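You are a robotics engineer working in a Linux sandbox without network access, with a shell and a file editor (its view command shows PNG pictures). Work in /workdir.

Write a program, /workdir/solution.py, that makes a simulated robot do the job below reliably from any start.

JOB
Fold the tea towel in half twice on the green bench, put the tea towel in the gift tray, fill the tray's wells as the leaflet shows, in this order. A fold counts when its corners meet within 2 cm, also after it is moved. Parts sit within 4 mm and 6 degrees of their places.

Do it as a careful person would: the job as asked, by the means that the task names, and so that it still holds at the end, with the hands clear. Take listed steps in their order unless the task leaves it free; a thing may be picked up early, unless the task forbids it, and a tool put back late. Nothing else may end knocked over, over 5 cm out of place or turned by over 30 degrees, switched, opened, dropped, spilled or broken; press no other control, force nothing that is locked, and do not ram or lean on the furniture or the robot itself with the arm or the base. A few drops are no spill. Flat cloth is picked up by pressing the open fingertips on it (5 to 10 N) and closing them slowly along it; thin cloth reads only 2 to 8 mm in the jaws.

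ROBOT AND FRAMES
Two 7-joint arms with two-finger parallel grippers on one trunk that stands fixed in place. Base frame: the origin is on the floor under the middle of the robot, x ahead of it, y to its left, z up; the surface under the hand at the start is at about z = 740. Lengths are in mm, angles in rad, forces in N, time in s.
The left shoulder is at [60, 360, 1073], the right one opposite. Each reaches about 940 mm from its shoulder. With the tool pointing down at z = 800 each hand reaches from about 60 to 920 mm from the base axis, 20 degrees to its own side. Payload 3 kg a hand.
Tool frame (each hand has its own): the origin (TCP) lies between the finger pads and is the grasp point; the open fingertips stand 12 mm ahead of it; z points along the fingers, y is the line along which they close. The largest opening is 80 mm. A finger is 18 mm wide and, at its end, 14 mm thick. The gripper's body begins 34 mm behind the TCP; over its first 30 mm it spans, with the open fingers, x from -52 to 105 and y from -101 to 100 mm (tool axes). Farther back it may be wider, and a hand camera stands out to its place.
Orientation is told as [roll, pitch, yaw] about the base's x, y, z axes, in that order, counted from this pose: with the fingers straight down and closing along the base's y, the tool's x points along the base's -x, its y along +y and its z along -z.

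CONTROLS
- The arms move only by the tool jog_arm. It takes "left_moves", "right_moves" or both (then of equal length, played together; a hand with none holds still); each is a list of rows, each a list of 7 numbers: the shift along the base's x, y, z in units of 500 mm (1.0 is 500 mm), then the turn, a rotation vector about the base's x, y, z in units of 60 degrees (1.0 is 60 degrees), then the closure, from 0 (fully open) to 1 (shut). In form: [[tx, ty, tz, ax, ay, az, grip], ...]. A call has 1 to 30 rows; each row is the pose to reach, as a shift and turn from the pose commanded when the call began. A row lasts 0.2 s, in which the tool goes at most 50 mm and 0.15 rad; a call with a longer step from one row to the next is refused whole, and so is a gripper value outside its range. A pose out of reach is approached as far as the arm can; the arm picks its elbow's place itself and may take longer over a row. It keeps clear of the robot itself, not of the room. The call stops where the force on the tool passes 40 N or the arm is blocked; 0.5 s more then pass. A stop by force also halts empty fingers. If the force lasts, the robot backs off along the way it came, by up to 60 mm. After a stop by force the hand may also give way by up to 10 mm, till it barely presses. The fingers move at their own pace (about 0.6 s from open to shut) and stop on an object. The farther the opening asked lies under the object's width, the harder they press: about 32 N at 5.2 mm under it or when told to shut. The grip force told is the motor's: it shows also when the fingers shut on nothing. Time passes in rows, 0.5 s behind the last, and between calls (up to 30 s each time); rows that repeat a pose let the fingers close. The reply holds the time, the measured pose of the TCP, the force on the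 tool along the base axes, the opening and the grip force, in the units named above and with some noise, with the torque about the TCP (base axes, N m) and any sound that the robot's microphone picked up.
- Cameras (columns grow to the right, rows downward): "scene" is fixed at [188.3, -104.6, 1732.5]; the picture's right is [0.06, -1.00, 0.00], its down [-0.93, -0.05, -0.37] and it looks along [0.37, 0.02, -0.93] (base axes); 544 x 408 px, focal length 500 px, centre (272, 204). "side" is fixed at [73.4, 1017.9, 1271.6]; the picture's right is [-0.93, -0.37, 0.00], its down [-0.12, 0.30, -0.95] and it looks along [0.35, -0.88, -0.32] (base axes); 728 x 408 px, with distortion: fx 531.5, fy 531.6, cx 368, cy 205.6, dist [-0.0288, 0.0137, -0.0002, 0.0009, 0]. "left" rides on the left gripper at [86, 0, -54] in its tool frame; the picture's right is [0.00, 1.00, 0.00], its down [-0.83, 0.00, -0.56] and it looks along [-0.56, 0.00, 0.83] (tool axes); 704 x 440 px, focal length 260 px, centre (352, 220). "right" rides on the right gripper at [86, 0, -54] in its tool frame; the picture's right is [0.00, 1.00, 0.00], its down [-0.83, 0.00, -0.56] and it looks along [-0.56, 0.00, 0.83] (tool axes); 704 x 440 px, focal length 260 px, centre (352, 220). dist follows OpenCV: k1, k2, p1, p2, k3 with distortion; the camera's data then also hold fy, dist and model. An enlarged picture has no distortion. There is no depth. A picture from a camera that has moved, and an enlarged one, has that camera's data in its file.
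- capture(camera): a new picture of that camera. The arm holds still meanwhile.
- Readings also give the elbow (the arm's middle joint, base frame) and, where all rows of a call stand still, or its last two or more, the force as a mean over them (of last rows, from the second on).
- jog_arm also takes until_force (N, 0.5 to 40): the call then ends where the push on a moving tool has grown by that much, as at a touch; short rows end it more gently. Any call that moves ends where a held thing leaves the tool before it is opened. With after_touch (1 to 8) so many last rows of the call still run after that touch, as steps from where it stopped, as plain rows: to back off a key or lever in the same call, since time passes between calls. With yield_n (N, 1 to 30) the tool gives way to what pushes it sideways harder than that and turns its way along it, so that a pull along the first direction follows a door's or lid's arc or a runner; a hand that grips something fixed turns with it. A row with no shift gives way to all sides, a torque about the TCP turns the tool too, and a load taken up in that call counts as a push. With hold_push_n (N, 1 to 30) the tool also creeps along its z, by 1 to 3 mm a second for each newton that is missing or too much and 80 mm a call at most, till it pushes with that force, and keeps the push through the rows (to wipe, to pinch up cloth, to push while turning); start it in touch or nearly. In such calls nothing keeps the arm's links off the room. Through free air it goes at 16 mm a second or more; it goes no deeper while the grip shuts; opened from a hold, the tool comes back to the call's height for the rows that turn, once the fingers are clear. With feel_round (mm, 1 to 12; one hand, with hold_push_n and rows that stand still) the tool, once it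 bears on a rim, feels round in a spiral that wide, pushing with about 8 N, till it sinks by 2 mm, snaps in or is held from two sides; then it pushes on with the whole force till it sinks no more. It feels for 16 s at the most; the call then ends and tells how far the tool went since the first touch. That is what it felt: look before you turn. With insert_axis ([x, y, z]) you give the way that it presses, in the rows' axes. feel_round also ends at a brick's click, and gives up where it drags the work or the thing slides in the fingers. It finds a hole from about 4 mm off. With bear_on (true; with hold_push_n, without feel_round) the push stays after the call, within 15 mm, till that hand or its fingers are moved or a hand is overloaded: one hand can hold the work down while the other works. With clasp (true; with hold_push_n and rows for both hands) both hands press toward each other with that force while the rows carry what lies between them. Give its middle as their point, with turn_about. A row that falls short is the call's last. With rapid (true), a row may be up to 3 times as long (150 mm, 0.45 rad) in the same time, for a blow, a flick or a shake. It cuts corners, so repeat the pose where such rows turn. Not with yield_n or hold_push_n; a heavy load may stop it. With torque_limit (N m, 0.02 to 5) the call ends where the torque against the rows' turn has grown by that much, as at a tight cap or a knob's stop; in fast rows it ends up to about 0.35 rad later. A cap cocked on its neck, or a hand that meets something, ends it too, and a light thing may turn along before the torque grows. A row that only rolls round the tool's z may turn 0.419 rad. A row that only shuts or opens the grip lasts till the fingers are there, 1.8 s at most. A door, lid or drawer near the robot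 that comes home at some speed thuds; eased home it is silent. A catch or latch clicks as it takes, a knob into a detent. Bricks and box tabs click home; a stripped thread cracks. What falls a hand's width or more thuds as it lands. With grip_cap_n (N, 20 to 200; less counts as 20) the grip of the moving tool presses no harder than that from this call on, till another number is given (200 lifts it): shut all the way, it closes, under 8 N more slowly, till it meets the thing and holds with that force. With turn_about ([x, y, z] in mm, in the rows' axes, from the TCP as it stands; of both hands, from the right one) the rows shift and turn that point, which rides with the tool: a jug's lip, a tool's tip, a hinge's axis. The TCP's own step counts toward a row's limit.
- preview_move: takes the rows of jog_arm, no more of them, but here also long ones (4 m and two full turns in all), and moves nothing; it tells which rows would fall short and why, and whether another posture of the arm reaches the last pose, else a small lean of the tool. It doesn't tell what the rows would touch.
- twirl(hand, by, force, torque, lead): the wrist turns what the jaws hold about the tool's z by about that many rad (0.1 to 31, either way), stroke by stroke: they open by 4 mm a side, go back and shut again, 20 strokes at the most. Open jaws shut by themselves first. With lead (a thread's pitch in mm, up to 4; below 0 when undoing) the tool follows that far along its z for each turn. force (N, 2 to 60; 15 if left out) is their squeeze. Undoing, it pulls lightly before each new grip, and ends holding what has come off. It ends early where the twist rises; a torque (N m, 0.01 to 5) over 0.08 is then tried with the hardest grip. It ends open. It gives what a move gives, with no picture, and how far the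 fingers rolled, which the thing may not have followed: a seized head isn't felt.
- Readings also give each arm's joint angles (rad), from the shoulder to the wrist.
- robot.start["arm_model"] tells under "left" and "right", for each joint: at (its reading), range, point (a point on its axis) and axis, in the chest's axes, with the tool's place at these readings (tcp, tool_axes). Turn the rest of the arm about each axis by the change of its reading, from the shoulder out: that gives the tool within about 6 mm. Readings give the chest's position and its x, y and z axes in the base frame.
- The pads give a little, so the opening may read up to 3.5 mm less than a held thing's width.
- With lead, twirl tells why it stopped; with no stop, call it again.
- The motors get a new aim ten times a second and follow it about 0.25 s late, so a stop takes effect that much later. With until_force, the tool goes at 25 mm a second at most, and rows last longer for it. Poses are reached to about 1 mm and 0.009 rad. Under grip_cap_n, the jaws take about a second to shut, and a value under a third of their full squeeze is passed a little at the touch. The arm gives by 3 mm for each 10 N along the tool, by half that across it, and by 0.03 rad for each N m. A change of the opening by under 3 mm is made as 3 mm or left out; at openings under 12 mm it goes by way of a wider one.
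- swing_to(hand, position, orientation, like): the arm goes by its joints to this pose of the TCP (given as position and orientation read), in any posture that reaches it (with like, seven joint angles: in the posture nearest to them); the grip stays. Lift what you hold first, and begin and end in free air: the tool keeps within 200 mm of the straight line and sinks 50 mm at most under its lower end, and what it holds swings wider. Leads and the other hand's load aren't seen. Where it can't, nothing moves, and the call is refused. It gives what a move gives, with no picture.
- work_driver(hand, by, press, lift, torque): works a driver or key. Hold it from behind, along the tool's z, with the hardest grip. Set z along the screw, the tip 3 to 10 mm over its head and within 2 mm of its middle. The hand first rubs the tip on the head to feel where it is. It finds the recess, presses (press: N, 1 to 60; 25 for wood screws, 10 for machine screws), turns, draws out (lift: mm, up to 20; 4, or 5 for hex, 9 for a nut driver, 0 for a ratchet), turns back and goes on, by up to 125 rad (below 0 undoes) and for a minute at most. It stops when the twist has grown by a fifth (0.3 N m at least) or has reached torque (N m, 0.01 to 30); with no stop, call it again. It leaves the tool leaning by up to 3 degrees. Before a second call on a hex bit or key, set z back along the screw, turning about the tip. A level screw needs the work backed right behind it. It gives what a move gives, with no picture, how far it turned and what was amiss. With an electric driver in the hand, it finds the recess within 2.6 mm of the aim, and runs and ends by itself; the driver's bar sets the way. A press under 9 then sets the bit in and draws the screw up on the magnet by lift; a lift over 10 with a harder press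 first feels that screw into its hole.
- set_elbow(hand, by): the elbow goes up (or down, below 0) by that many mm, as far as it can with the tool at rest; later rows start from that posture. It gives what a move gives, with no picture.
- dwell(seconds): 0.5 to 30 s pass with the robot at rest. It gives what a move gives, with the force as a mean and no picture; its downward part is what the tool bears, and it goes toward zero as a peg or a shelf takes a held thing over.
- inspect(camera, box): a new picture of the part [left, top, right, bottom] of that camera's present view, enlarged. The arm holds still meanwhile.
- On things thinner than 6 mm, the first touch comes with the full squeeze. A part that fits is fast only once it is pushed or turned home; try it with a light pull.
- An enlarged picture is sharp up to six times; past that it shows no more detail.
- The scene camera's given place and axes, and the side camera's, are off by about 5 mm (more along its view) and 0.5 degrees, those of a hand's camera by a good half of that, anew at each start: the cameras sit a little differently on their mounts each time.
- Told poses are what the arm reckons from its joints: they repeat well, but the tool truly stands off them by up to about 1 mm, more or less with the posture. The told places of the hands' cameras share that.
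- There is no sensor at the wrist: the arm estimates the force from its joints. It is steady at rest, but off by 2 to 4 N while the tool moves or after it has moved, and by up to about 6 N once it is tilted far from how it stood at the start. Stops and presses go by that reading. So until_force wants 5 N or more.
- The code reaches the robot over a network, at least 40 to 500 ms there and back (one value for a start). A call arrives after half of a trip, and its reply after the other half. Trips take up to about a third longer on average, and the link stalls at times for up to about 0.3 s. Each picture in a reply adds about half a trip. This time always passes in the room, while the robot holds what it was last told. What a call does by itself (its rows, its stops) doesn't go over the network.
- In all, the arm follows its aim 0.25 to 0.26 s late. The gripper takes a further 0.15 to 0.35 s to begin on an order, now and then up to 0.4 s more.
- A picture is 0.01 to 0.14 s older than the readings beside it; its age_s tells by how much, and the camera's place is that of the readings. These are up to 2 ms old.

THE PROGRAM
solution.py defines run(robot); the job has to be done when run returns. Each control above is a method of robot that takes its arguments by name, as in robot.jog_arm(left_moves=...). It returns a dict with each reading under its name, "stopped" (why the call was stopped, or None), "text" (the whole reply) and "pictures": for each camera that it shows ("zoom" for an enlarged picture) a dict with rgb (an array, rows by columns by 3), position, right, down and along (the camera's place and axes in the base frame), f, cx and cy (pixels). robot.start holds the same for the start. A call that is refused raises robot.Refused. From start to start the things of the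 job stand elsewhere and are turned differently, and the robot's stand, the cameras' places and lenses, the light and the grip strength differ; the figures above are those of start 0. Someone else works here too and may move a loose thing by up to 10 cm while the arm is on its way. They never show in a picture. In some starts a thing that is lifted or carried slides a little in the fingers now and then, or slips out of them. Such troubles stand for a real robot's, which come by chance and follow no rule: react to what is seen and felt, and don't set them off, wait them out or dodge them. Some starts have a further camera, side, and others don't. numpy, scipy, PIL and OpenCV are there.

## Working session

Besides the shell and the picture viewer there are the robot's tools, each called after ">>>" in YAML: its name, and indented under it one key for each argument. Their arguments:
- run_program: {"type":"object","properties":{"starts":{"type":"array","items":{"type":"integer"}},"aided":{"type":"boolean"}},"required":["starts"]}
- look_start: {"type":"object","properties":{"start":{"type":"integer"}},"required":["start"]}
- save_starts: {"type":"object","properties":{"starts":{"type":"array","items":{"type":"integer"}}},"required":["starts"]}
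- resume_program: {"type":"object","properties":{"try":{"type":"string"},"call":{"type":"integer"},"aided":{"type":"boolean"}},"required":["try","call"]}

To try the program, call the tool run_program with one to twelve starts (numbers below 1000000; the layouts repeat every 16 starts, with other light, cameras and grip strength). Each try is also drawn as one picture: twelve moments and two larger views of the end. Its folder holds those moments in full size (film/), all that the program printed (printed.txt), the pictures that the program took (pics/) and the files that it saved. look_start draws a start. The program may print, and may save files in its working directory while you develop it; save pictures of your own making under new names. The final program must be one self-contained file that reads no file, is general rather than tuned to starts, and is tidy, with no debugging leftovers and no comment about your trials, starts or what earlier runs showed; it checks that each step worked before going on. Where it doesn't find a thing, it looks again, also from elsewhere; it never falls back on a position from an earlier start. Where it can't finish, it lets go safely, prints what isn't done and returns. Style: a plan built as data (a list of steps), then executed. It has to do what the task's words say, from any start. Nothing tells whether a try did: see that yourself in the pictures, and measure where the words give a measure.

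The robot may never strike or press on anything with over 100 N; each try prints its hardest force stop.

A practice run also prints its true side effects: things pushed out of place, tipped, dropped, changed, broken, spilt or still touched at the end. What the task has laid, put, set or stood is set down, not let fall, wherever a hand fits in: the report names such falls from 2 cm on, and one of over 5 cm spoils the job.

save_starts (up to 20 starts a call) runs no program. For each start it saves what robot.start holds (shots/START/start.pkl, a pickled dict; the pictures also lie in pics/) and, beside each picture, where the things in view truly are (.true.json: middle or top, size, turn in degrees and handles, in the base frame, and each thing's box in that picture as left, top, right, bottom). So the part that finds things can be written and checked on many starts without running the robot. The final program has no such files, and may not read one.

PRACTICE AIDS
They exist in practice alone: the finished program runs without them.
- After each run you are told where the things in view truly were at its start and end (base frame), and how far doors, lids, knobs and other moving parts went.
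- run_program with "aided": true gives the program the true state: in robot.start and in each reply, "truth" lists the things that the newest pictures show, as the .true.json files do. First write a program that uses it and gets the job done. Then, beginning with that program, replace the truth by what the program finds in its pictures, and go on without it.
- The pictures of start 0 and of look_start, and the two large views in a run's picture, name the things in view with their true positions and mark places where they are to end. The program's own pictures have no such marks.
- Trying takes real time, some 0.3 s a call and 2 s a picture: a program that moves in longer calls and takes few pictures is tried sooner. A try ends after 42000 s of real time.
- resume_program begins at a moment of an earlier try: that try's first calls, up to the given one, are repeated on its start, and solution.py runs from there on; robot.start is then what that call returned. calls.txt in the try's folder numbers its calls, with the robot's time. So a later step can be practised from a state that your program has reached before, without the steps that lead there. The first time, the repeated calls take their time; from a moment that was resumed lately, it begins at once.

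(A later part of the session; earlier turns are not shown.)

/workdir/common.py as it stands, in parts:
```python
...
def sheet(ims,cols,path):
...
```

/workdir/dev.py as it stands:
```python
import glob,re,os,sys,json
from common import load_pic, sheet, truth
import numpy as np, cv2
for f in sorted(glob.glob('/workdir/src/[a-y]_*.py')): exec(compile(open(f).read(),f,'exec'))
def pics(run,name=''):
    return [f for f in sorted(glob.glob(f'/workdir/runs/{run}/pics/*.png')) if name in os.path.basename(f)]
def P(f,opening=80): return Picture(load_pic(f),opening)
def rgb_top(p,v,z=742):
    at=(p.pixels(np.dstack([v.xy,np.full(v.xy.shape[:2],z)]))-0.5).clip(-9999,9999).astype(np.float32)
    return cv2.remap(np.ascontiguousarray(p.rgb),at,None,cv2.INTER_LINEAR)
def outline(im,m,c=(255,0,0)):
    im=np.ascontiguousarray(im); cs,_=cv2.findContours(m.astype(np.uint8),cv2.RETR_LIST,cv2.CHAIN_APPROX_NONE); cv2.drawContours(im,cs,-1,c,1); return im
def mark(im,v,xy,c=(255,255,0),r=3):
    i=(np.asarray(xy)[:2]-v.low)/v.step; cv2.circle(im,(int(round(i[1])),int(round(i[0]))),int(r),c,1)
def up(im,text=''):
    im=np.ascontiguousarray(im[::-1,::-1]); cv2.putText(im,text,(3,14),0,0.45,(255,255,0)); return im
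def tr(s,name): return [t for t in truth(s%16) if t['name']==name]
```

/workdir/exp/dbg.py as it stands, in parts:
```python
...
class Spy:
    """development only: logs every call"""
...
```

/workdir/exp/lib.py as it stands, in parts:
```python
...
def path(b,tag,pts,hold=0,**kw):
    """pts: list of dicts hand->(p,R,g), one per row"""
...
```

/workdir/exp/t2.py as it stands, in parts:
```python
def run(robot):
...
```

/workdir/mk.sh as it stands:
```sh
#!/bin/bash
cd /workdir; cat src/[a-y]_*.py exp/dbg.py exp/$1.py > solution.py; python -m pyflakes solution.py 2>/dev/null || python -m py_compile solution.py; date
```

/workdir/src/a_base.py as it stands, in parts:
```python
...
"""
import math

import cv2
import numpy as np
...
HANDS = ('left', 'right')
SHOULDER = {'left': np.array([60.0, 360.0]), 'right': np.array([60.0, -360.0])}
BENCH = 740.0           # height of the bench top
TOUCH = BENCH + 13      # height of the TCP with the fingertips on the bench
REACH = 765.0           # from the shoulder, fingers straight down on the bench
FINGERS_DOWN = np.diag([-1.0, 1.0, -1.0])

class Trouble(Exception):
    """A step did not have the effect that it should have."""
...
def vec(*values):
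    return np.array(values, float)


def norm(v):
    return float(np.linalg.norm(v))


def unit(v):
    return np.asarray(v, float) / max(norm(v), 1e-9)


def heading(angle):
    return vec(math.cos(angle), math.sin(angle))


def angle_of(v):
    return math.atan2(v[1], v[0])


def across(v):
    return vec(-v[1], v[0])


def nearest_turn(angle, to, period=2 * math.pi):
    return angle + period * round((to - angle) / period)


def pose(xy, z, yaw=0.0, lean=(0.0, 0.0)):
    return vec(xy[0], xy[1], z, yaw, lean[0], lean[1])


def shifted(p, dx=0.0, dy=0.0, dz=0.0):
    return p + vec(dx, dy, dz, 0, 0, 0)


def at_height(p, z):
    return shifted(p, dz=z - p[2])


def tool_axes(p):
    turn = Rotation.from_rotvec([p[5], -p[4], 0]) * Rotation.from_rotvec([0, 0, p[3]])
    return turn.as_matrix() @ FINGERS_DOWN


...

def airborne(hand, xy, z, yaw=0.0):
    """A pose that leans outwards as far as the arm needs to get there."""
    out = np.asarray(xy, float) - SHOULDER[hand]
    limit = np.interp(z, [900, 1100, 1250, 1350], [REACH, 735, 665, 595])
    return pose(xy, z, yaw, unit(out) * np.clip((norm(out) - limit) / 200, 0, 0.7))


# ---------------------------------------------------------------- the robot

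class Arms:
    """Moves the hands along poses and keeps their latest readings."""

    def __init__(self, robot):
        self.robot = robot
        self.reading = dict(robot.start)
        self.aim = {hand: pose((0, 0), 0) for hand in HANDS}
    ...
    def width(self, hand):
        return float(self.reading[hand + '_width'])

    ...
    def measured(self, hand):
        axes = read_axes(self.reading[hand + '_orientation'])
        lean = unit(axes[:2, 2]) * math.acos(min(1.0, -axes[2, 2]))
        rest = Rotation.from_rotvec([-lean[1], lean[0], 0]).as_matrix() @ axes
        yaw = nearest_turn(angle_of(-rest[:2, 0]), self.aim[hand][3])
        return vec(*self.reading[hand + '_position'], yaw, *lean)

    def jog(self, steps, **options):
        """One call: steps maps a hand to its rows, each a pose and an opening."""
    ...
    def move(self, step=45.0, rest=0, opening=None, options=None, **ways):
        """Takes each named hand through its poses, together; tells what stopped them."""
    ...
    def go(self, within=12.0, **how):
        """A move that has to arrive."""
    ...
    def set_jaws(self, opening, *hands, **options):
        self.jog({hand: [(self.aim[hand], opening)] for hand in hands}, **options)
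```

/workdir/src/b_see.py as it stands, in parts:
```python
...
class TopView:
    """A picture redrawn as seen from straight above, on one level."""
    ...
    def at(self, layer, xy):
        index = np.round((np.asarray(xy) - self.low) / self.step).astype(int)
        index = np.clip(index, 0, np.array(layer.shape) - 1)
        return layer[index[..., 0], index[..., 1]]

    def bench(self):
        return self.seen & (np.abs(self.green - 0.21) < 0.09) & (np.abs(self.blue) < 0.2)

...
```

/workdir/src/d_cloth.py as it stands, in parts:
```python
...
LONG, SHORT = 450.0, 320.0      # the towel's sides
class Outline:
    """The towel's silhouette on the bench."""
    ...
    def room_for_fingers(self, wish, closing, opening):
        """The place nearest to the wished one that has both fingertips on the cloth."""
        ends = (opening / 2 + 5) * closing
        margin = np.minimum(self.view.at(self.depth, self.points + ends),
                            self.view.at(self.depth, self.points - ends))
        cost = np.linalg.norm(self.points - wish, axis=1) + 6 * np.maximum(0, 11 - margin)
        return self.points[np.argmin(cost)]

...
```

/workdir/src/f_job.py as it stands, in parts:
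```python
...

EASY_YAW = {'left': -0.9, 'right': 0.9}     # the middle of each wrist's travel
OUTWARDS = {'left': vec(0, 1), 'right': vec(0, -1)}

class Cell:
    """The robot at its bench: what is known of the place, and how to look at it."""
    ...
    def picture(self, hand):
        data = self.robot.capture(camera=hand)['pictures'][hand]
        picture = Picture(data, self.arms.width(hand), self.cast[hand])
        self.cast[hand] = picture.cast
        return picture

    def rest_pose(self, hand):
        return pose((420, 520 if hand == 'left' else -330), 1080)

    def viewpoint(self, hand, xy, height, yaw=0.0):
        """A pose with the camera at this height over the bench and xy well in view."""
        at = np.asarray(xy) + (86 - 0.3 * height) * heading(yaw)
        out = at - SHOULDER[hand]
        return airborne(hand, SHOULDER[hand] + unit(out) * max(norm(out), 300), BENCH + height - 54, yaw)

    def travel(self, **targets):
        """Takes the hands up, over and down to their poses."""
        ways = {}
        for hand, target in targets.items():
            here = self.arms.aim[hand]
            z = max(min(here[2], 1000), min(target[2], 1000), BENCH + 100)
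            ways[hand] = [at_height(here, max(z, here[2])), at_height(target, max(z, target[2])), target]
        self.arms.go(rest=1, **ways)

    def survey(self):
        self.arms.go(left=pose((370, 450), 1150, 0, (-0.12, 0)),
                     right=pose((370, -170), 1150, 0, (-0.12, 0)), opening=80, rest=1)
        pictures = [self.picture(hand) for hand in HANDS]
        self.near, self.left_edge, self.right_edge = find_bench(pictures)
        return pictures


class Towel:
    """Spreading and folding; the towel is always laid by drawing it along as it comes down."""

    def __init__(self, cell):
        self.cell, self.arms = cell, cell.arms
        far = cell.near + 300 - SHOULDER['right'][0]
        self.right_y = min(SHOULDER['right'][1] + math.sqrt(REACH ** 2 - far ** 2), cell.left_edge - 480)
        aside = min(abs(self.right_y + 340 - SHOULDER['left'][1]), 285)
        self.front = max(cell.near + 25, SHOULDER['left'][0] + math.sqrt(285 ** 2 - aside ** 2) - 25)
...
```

```bash
cd /workdir && cat > tv.py <<'EOF'
# tv.py run[,run..] cols step [x0 x1 y0 y1] : top views of hand pictures
from dev import *
runs=sys.argv[1].split(','); cols=int(sys.argv[2]); step=float(sys.argv[3]); sel=eval(sys.argv[4]) if len(sys.argv)>4 else slice(None)
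box=[float(a) for a in sys.argv[5:9]] or [250,700,0,720]
ims=[]
for r in runs:
    fs=[f for f in pics(r) if not os.path.basename(f).startswith('000') and ('left' in f or 'right' in f)]
    fs=fs[sel] if isinstance(sel,slice) else [fs[i] for i in sel if -len(fs)<=i<len(fs)]
    for f in fs:
        p=P(f); v=TopView(p,(box[0],box[2]),(box[1],box[3]),step=step)
        ims.append(up(rgb_top(p,v),r[4:]+' '+os.path.basename(f)[:-4]))
sheet(ims,cols,'v/a.png')
EOF
python tv.py 021_start0,021_start6,021_start22,021_start29 4 2 '[3,4,6,8]'
```

```text
(no output)
```

View /workdir/v/a.png

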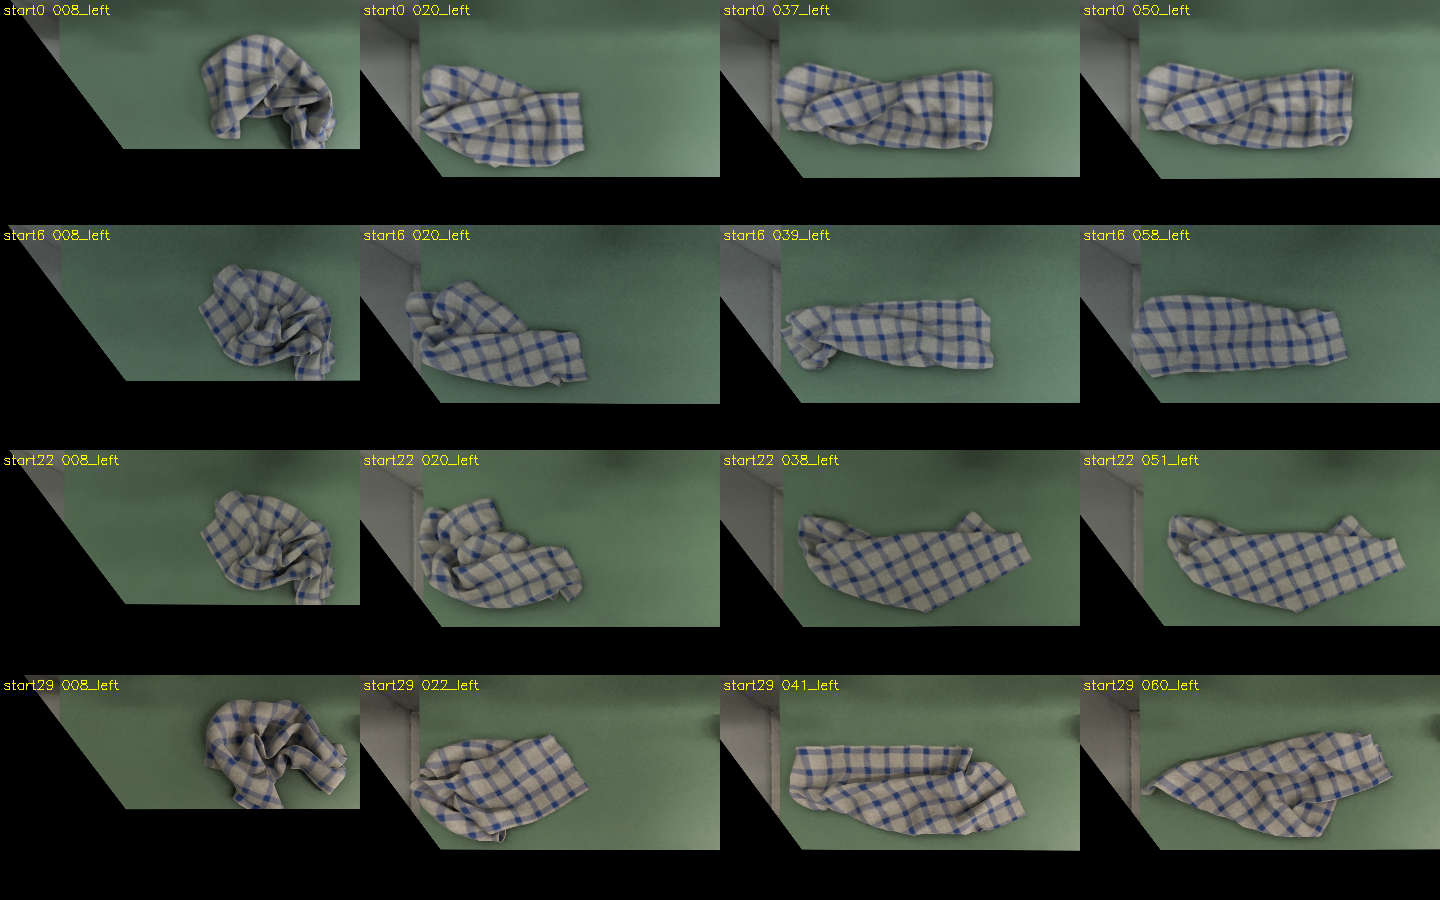

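```bash
cd /workdir && grep -B2 -A1 REACH runs/021_start7/log.txt | cut -c1-330 | tail -12; cat > exp/t3.py <<'EOF'
import re
def run(robot):
    A=Arms(robot)
    A.go(left=pose((520,400),1100),right=pose((450,-450),1100))
    first=True
    for y in (360,500):
      for lean in (0,0.3,0.5):
        for z in (757,850,950,1100,1250):
            out=[]
            for yaw in (1.57,0,-1.57,-3.1):
                s=A.aim['left']; ps=[s+(pose((460,y),z,yaw,(-lean,0))-s)*f for f in (.25,.5,.75,1)]+[pose((460-15*i,y),z,yaw,(-lean,0)) for i in range(1,23)]
                rows=[[*map(float,(p[:3]-s[:3])/500),*map(float,Rotation.from_matrix(tool_axes(p)@tool_axes(s).T).as_rotvec()/(math.pi/3)),0.] for p in ps]
                t=robot.preview_move(left_moves=rows)['text']
                if first: print(t[:600]); first=False
                m=re.search(r'rows? (\d+)',t)
                out.append(f"{ps[int(m.group(1))-1][0]:.0f}{'b' if 'body' in t else ''}" if m else '-')
            print(y,lean,z,out)
EOF
./mk.sh t3
```

```text
50 jog_arm lay t=141  | l [439 146 1287] F[-1 -1 -1] w2.3 | r [420 -330 1080] F[-0 -0 1] w80.0
      [411 211 1256] [456 104 1082] [435 86 826] [495 135 878] open 0.09 top 1289.0
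51 jog_arm lay t=147  | l [440 660 777] F[1 0 0] w2.3 | r [420 -330 1080] F[-0 -1 -0] w80.0 REACH left hand out of reach, approached as far as the arm can: row 27 (row 27: joint 7 at its end (1 is at the shoulder); short by 20.0 mm and 0.017 rad)
      [372 684 741] [471 471 741] [375 225 741] [494 271 746] open 0.39 top 779.0
--
52 jog_arm let_go>set_jaws t=149  | l [440 660 778] F[0 0 -0] w80.0 | r [420 -330 1080] F[-1 -0 -1] w80.0
      [363 675 741] [471 471 741] [375 225 741] [494 271 745] open 0.4 top 779.0
53 jog_arm let_go t=151  | l [440 661 795] F[0 -0 0] w80.0 | r [420 -330 1080] F[1 0 -1] w80.0 REACH left hand out of reach, approached as far as the arm can: row 1 (row 1: joint 7 at its end (1 is at the shoulder); short by 17.0 mm and 0.0 rad)
54 jog_arm let_go>set_jaws t=152  | l [440 661 795] F[-0 -1 1] w80.0 | r [420 -330 1080] F[1 -0 -2] w80.0
55 jog_arm look>travel t=153  | l [440 662 809] F[-1 0 0] w80.0 | r [420 -331 1080] F[-1 -1 -0] w80.0 REACH left hand out of reach, approached as far as the arm can: row 1 (row 1: joint 7 at its end (1 is at the shoulder); short by 27.0 mm and 0.0 rad)
#55 TROUBLE the left hand stayed 362 mm short: out of reach open 0.4 z[1 1 1 5] sides [231, 264, 128, 425] diag 450 201
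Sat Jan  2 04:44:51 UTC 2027
```

>>> run_program:
  starts: [0]

```text
start 0: the program ran to its end; ended at 11 s after 121 calls; force stops 0; side effects: none; picture: runs/022_start0/film.png
truly, at the start (base frame, mm): tea towel middle [498.0, 166.0, 758.0], its own corners [[425.0, 119.0, 741.0], [477.0, 52.0, 741.0], [505.0, 241.0, 741.0], [437.0, 270.0, 742.0]], 26% lying open; green bench top [695.0, -50.0, 740.0], turned 90.0 degrees; gift tray top [500.0, -293.0, 744.0], turned 90.0 degrees; copper cup middle [760.0, -293.0, 770.0], turned -135.0 degrees; copper cup middle [707.0, -95.0, 770.0], turned 84.0 degrees; tea tin middle [729.0, -210.0, 775.0], turned -135.0 degrees; pocket flask middle [740.0, -418.0, 820.0], turned -178.0 degrees; gift tray middle [500.0, -330.0, 757.0], turned -90.0 degrees
truly, at the end (base frame, mm): tea towel middle [498.0, 166.0, 758.0], its own corners [[425.0, 119.0, 741.0], [477.0, 52.0, 741.0], [505.0, 241.0, 741.0], [437.0, 270.0, 742.0]], 26% lying open; green bench top [695.0, -50.0, 740.0], turned 90.0 degrees; gift tray top [500.0, -293.0, 744.0], turned 90.0 degrees; copper cup middle [760.0, -293.0, 770.0], turned -135.0 degrees; copper cup middle [707.0, -95.0, 770.0], turned 84.0 degrees; tea tin middle [729.0, -210.0, 775.0], turned -135.0 degrees; pocket flask middle [740.0, -418.0, 820.0], turned -178.0 degrees; gift tray middle [500.0, -330.0, 757.0], turned -90.0 degrees
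left hand would fall short: row 17, 18, 19, 20, 21, 22, 23, 24, 25, 26 (row 17: joint 4, 6 at its end (1 is at the shoulder); short by 8.0 mm and 0.0 rad; no clear posture reaches the last pose from here)
360 0 757 ['265', '265', '265', '205b']
360 0 850 ['310', '310', '310', '325b']
360 0 950 ['295', '295b', '295b', '295b']
360 0 1100 ['175b', '145', '175b', '145']
360 0 1250 ['-', '-', '-', '-']
360 0.3 757 ['235b', '220b', '235b', '250']
360 0.3 850 ['250', '250', '250', '265b']
360 0.3 950 ['220b', '235b', '220b', '220']
360 0.3 1100 ['160b', '130b', '175b', '130b']
360 0.3 1250 ['-', '-', '-', '-']
360 0.5 757 ['220b', '205b', '220b', '205']
360 0.5 850 ['190', '190', '190', '220b']
360 0.5 950 ['205b', '205b', '205b', '175']
360 0.5 1100 ['145b', '130b', '160b', '130b']
360 0.5 1250 ['-', '-', '-', '-']
500 0 757 ['160b', '160b', '-', '160b']
500 0 850 ['265', '265', '265', '295b']
500 0 950 ['250', '250', '250', '250b']
500 0 1100 ['-', '-', '-', '-']
500 0 1250 ['-', '-', '-', '-']
500 0.3 757 ['160', '160', '160', '160b']
500 0.3 850 ['205', '205', '205', '220b']
500 0.3 950 ['175', '175', '175', '160']
500 0.3 1100 ['-', '-', '-', '-']
500 0.3 1250 ['-', '-', '-', '-']
500 0.5 757 ['130b', '160b', '130b', '160b']
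500 0.5 850 ['160', '160', '160', '175b']
500 0.5 950 ['145', '145', '145', '145b']
500 0.5 1100 ['-', '-', '-', '-']
500 0.5 1250 ['-', '-', '-', '-']
```

```bash
cd /workdir && python - <<'EOF'
import pickle
s=pickle.load(open('shots/0/start.pkl','rb'))
m=s['arm_model']
for h in ('left','right'):
    print(h,{k:(v if k in('at','range') else '') for k,v in m[h].items()} if isinstance(m[h],dict) and 'range' in m[h] else [(j['at'],j['range']) for j in m[h]['joints']])
EOF
sed -n '44,52p' runs/021_start7/calls.txt | cut -c1-400; cat kin.py | head -50
```

```text
left {'at': [0.4002, -0.08936, 0.0932, 2.14396, 0.0082, 1.08682, 0.48922], 'range': [[-2.86234, 2.86234], [-1.72788, 1.72788], [-2.86234, 2.86234], [0.10472, 3.03687], [-2.86234, 2.86234], [-0.57596, 3.12414], [-3.64774, 2.07694]], 'point': '', 'axis': '', 'slides': '', 'tcp': '', 'tool_axes': ''}
right {'at': [0.02164, -0.40317, 0.00611, 2.47802, 0.00279, 1.06884, 0.02705], 'range': [[-2.86234, 2.86234], [-1.72788, 1.72788], [-2.86234, 2.86234], [0.10472, 3.03687], [-2.86234, 2.86234], [-0.57596, 3.12414], [-3.64774, 2.07694]], 'point': '', 'axis': '', 'slides': '', 'tcp': '', 'tool_axes': ''}
44 121.9 s jog_arm
45 122.2 s capture
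46 126.0 s jog_arm
47 131.6 s jog_arm
48 133.2 s jog_arm
49 138.9 s jog_arm
50 141.1 s jog_arm
51 147.4 s jog_arm
52 149.4 s jog_arm
import numpy as np, pickle
from scipy.spatial.transform import Rotation as Rot
R0=np.diag([-1.,1.,-1.])
def rpy(r=0,p=0,y=0): return Rot.from_euler('xyz',[r,p,y]).as_matrix()@R0
D=pickle.load(open('/workdir/shots/0/start.pkl','rb'))
class Arm:
    def __init__(s,h):
        m=D['arm_model'][h]; s.at=np.array(m['at']); s.rng=np.array(m['range']); s.P=np.array(m['point'])+[0,0,1073]; s.A=np.array(m['axis']); s.A/=np.linalg.norm(s.A,axis=1)[:,None]
        s.tcp=np.array(m['tcp'])+[0,0,1073]; s.R=np.array(m['tool_axes']).T
    def fk(s,q):
        R=np.eye(3); t=np.zeros(3); P=[];A=[]
        for i in range(7):
            P.append(R@s.P[i]+t); A.append(R@s.A[i])
            Q=Rot.from_rotvec(s.A[i]*(q[i]-s.at[i])).as_matrix()
            t=t+R@(s.P[i]-Q@s.P[i]); R=R@Q
        return R@s.tcp+t,R@s.R,np.array(P),np.array(A)
    def ik(s,p,R,q=None,n=80):
        q=s.at.copy() if q is None else q.copy()
        for it in range(n):
            t,Rt,P,A=s.fk(q)
            e=np.r_[(p-t)/300,Rot.from_matrix(R@Rt.T).as_rotvec()]
            if np.linalg.norm(e)<2e-3: return q,True
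            J=np.vstack([np.cross(A,t-P).T/300,A.T])
            e=e*min(1,0.4/np.linalg.norm(e))
            q=np.clip(q+J.T@np.linalg.solve(J@J.T+1e-3*np.eye(6),e),s.rng[:,0]+.02,s.rng[:,1]-.02)
        return q,False
if __name__=='__main__':
    a=Arm('right')
    for z in (755,900,1100,1250,1350,1400,1450):
        out=[]
        for tilt in (0,0.35,0.6,0.9,1.57):
            best=None;lo=None
            for r in range(200,1000,20):
                q,ok=a.ik(np.array([60+r,-360,z]),rpy(0,-tilt,0))
                if ok: best=r; lo=lo or r
            out.append((tilt,lo,best))
        print(z,out)
```

```bash
cd /workdir && python - <<'EOF'
s=open('src/a_base.py').read()
old=s[s.index("def airborne"):s.index("# ---------------------------------------------------------------- the robot")]
new='''def airborne(hand, xy, z, yaw=0.0):
    """A pose that leans outwards or inwards as far as the arm needs to get there."""
    out = np.asarray(xy, float) - SHOULDER[hand]
    farthest = np.interp(z, [900, 1100, 1250, 1350], [REACH, 735, 665, 595])
    nearest = np.interp(z, [760, 830, 980, 1100], [250, 325, 325, 200])
    lean = (norm(out) - np.clip(norm(out), nearest, farthest)) / 200
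    return pose(xy, z, yaw, unit(out) * np.clip(lean, -0.5, 0.7))


def easy_yaw(hand, xy):
    """The yaw that has the wrist in the middle of its travel."""
    return angle_of(np.asarray(xy)[:2] - SHOULDER[hand]) + (-0.785 if hand == 'left' else 0.785)


'''
s=s.replace(old,new).replace("FINGERS_DOWN = ","WRIST_TRAVEL = 2.65     # to either side of its middle\nFINGERS_DOWN = ",1).replace("import math\n","import math\nfrom collections import namedtuple\n",1)
open('src/a_base.py','w').write(s)

s=open('src/f_job.py').read()
cell=s[:s.index("class Towel:")].replace("EASY_YAW = {'left': -0.9, 'right': 0.9}     # the middle of each wrist's travel\n","")
open('src/e_cell.py','w').write(cell.rstrip()+'\n')
open('src/f_job.py','w').write('''

# Where to pinch, the line along which the fingers close, their opening, and the way in
# which the cloth leads from there to the other hand.
Pinch = namedtuple('Pinch', 'spot closing opening lead')


class Towel:
    """Spreading and folding; the towel is always laid by drawing it along as it comes down."""

    def __init__(self, cell):
        self.cell, self.arms = cell, cell.arms
        self.front = max(cell.near + 25, 310)
        far = self.front + SHORT - 20 - SHOULDER['right'][0]
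        self.right_y = min(SHOULDER['right'][1] + math.sqrt(REACH ** 2 - far ** 2) - 30, cell.left_edge - 520)
        self.middle = vec(self.front + SHORT / 2, self.right_y + LONG / 2)

    # -- looking

    def outline(self, hand, step=2.0):
        cell = self.cell
        return Outline(TopView(cell.picture(hand), (cell.near - 20, cell.right_edge),
                               (cell.near + 560, cell.left_edge + 20), step=step))

    def overview(self, xy=None):
        cell = self.cell
        cell.travel(80, left=cell.viewpoint('left', self.middle if xy is None else xy, 420),
                    right=cell.rest_pose('right'))
        return self.outline('left')

    def close_look(self, places, yaws):
        cell = self.cell
        cell.travel(80, **{hand: cell.viewpoint(hand, xy, 200, yaws[hand]) for hand, xy in places.items()})
        return {hand: self.outline(hand, 1.5) for hand in places}

    # -- the hands on the cloth

    def stance(self, hand, pinch, turn=0.0):
        """The pose for a pinch, leaning only about the line along which the fingers close."""
        out = pinch.spot - SHOULDER[hand]
        side = across(pinch.closing) * math.copysign(1, across(pinch.closing) @ out)
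        lean = min(0.55, max(0.0, norm(out) - REACH) / 170 / max(0.2, side @ unit(out)))
        easy = easy_yaw(hand, pinch.spot)
        if lean > 0.22:
            yaw = nearest_turn(angle_of(-side), easy)
        else:
            yaw = nearest_turn(angle_of(side), easy - turn / 2, math.pi)
        return pose(pinch.spot, TOUCH + 5, yaw, side * lean)

    def press(self, openings, slides, push=7.0, settle=5):
        """With the fingertips pressed down, goes through the openings and sideways shifts."""
        rows = {}
        for hand, shifts in slides.items():
            start = self.arms.aim[hand]
            rows[hand] = [(start, self.arms.opening[hand])] * settle
            rows[hand] += [(shifted(start, *shift), opening) for shift, opening in zip(shifts, openings)]
        return self.arms.jog(rows, hold_push_n=push)

    def pinch(self, pinches, rise=0.0):
        """Pinches the cloth up; tells for each hand the yaw that has it leading inwards."""
        stances, yaws = {}, {}
        for hand, pinch in pinches.items():
            turn = nearest_turn(angle_of(-OUTWARDS[hand]) - angle_of(pinch.lead), 0)
            stances[hand] = shifted(self.stance(hand, pinch, turn), dz=rise)
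            easy = easy_yaw(hand, self.middle + OUTWARDS[hand] * LONG / 2)
            yaws[hand] = np.clip(stances[hand][3] + turn, easy - WRIST_TRAVEL + 0.5, easy + WRIST_TRAVEL - 0.5)
        opening = max(pinch.opening for pinch in pinches.values())
        self.cell.travel(opening, **stances)
        self.press([opening / 2, 0], {hand: [(0, 0)] * 2 for hand in pinches}, settle=5 + round(rise / 3))
        if not all(1.5 < self.arms.width(hand) < 25 for hand in pinches):
            raise Trouble('the towel is not between the fingers')
        return yaws

    def check_hold(self, *hands):
        for hand in hands:
            if self.arms.width(hand) < 0.6:
                raise Trouble(f'the towel has slipped out of the {hand} hand')

    def lift(self, starts):
        rises = {}
        for hand, start in starts.items():
            here = self.arms.aim[hand]
            rises[hand] = airborne(hand, here[:2], (here[2] + start[2]) / 2, here[3])
        self.arms.go(step=40, rest=2, within=25, **{hand: [rises[hand], starts[hand]] for hand in starts})
        self.check_hold(*starts)

    def path(self, hand, end, way, length, drag):
        """The poses that lay hanging cloth of this length behind the hand."""
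        profile = [(length + drag, length + 20), (length, length - 30), (length / 2, length / 2 - 18),
                   (35, 24), (0, 9)]
        return [airborne(hand, end[:2] - way * back, TOUCH + high, end[3]) for back, high in profile]

    def lay(self, ends, way, length, drag=70.0):
        """Lifts the towel clear and lays it, moving along way, until the hands are at ends."""
        paths = {hand: self.path(hand, end, way, length, drag) for hand, end in ends.items()}
        self.lift({hand: path[0] for hand, path in paths.items()})
        self.arms.go(step=30, **{hand: path[1:] for hand, path in paths.items()})
        self.check_hold(*ends)

    def stretch_and_lay(self, yaws, way, inset):
        """Pulls the hanging towel taut between the hands and lays it across the bench."""
        arms = self.arms
        x = self.middle[0] + way * (SHORT / 2 - 22)
        span = max(300.0, norm(arms.aim['left'][:2] - arms.aim['right'][:2]) - 15)
        ends = {'right': pose((x, self.right_y + inset), 0, yaws['right']),
                'left': pose((x, self.right_y + inset + span), 0, yaws['left'])}
        self.lift({hand: self.path(hand, end, vec(way, 0), SHORT - 20, 70)[0] for hand, end in ends.items()})
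        arms.move(step=5, options={'until_force': 6.0}, left=shifted(arms.aim['left'], dy=540 - span))
        self.taut = arms.aim['left'][1] - arms.aim['right'][1]
        ends['left'][1] = arms.aim['left'][1] - 10
        arms.move(left=shifted(arms.aim['left'], dy=-10))
        self.check_hold(*HANDS)
        arms.go(step=30, **{hand: self.path(hand, end, vec(way, 0), SHORT - 20, 70)[1:]
                            for hand, end in ends.items()})

    def let_go(self, *hands):
        hands = [hand for hand in hands if self.arms.opening[hand] < 80]
        if hands:
            self.arms.set_jaws(80, *hands)
            self.arms.move(**{hand: shifted(self.arms.aim[hand], dz=50) for hand in hands})

    def smooth_out(self, slide):
        """Both hands press down, open their pleats and stroke them out to the sides."""
        away = unit(self.arms.aim['left'][:2] - self.arms.aim['right'][:2])
        strokes = [0.0, *np.linspace(0, slide, 7)[1:]]
        self.press([40.0] * len(strokes), {'left': [away * s for s in strokes],
                                           'right': [-away * s for s in strokes]}, push=5.0, settle=5)
        self.arms.move(**{hand: shifted(self.arms.aim[hand], dz=50) for hand in HANDS})

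    # -- spreading

    def take_tips(self, tips, rise=0.0):
        """Gathers each tip from both sides, after a close look at it."""
        looks = {hand: nearest_turn(angle_of(inwards), easy_yaw(hand, tip), math.pi)
                 for hand, (tip, inwards) in tips.items()}
        outlines = self.close_look({hand: tip + 15 * inwards for hand, (tip, inwards) in tips.items()}, looks)
        pinches = {}
        for hand, (tip, inwards) in tips.items():
            tip, inwards = outlines[hand].tip(-inwards, tip, 45)
            pinches[hand] = Pinch(tip + 30 * inwards, across(inwards), 80.0, inwards)
        return self.pinch(pinches, rise)

    def take_hem(self, corners):
        """Pinches a straight edge near both of its ends."""
        along = unit(corners['left'][0] - corners['right'][0])
        normal = across(along) * math.copysign(1, across(along) @ corners['left'][1])
        looks = {hand: nearest_turn(angle_of(normal), easy_yaw(hand, tip), math.pi)
                 for hand, (tip, _) in corners.items()}
        outlines = self.close_look({hand: tip + 40 * inwards for hand, (tip, inwards) in corners.items()}, looks)
        pinches = {}
        for hand, (tip, inwards) in corners.items():
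            lead = along * (1 if hand == 'right' else -1)
            tip, _ = outlines[hand].tip(-inwards, tip, 45)
            pinches[hand] = Pinch(outlines[hand].room_for_fingers(tip + 50 * lead + 22 * normal, lead, 44),
                                  lead, 44.0, lead)
        return self.pinch(pinches), normal

    def draw_out(self, outline):
        """Hangs the towel from one tip, lays it in a line and takes its other end too."""
        tips = [outline.tip(heading(a)) for a in np.arange(0, 2 * math.pi, math.pi / 6)]
        tip = max(tips, key=lambda t: norm(t[0] - outline.middle) - 70 * outline.fill(t[0]))
        yaws = self.take_tips({'left': tip}, rise=6)
        end = pose((self.middle[0], self.right_y + 440), 0, yaws['left'])
        self.lay({'left': end}, vec(0, 1), 490, 40)
        self.cell.travel(80, right=self.cell.viewpoint('right', end[:2] - vec(0, 420), 300, 0.8))
        yaws.update(self.take_tips({'right': self.outline('right').tip(vec(0, -1))}))
        return yaws
''')
s=open('src/e_cell.py').read()
s=s.replace('''    def travel(self, **targets):
        """Takes the hands up, over and down to their poses."""''','''    def travel(self, opening=None, **targets):
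        """Takes the hands up, over and down to their poses."""''').replace("self.arms.go(rest=1, **ways)","self.arms.go(rest=1, opening=opening, **ways)")
s=s.replace("""        out = at - SHOULDER[hand]
        return airborne(hand, SHOULDER[hand] + unit(out) * max(norm(out), 300), BENCH + height - 54, yaw)""","""        return airborne(hand, at, BENCH + height - 54, yaw)""")
open('src/e_cell.py','w').write(s)
EOF
cat > exp/t4.py <<'EOF'
def run(robot):
    robot=Spy(robot)
    cell=Cell(robot); cell.survey(); t=Towel(cell); A=cell.arms
    def note(tag):
        c=robot.cor; d={h:np.linalg.norm(c-A.measured(h)[:3],axis=1) for h in HANDS}
        robot.log.write(f"## #{robot.n} {tag} taut {getattr(t,'taut',0):.0f} "+' '.join(f"{h[0]} c{d[h].argmin()} {np.sort(d[h])[:2].astype(int)} w{A.width(h)}" for h in HANDS)+f" open {robot.open}\n")
    way=0
    o=t.overview((cell.near+200,cell.left_edge-420))
    for i in range(5):
        try:
            if way:
                tips={h:o.tip(unit(vec(-way,0)+0.8*OUTWARDS[h])) for h in HANDS}
                a,b=tips['left'][0],tips['right'][0]
                line=a+(b-a)*np.linspace(0.1,0.9,20)[:,None]; n=across(unit(b-a)); n=n*np.sign(n[0]*way)
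                straight=o.view.at(o.mask,line+14*n).all() and not o.view.at(o.mask,line-14*n).any() and 415<norm(a-b)<470
                if not straight and a[1]-b[1]<300:
                    h=max(HANDS,key=lambda h:-way*tips[h][0][0]); 
                    h='left' if tips[h][0][1]>o.middle[1] else 'right' ; other='left' if h=='right' else 'right'
                    tips={h:o.tip(vec(-way,0)+0.3*OUTWARDS[h]),other:o.tip(unit(vec(0.3*way,0)+OUTWARDS[other]))}
                    tag='apex'
                else: tag='hem' if straight else 'tips'
                if straight:
                    yaws,n=t.take_hem(tips); way=-way; t.stretch_and_lay(yaws,way,50); note(tag); t.smooth_out(35)
                else:
                    yaws=t.take_tips(tips); way=-way; t.stretch_and_lay(yaws,way,10); note(tag); t.let_go(*HANDS)
            else:
                yaws=t.draw_out(o); way=1; t.stretch_and_lay(yaws,way,10); note('draw'); t.let_go(*HANDS)
        except Trouble as e:
            note('TROUBLE '+str(e)); way=0
            A.move(**{h:at_height(A.aim[h],min(A.aim[h][2],800)) for h in HANDS if A.opening[h]<5}) if any(A.opening[h]<5 for h in HANDS) else None
            t.let_go(*HANDS)
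        o=t.overview(); m,ax,L,W=o.box()
        robot.log.write(f"## look #{robot.n} box {L:.0f} {W:.0f} area {o.area/1440:.0f} open {robot.open}\n")
        if o.area>0.96*144000 and tag=='hem': break
EOF
./mk.sh t4
```

```text
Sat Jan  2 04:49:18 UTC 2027
```

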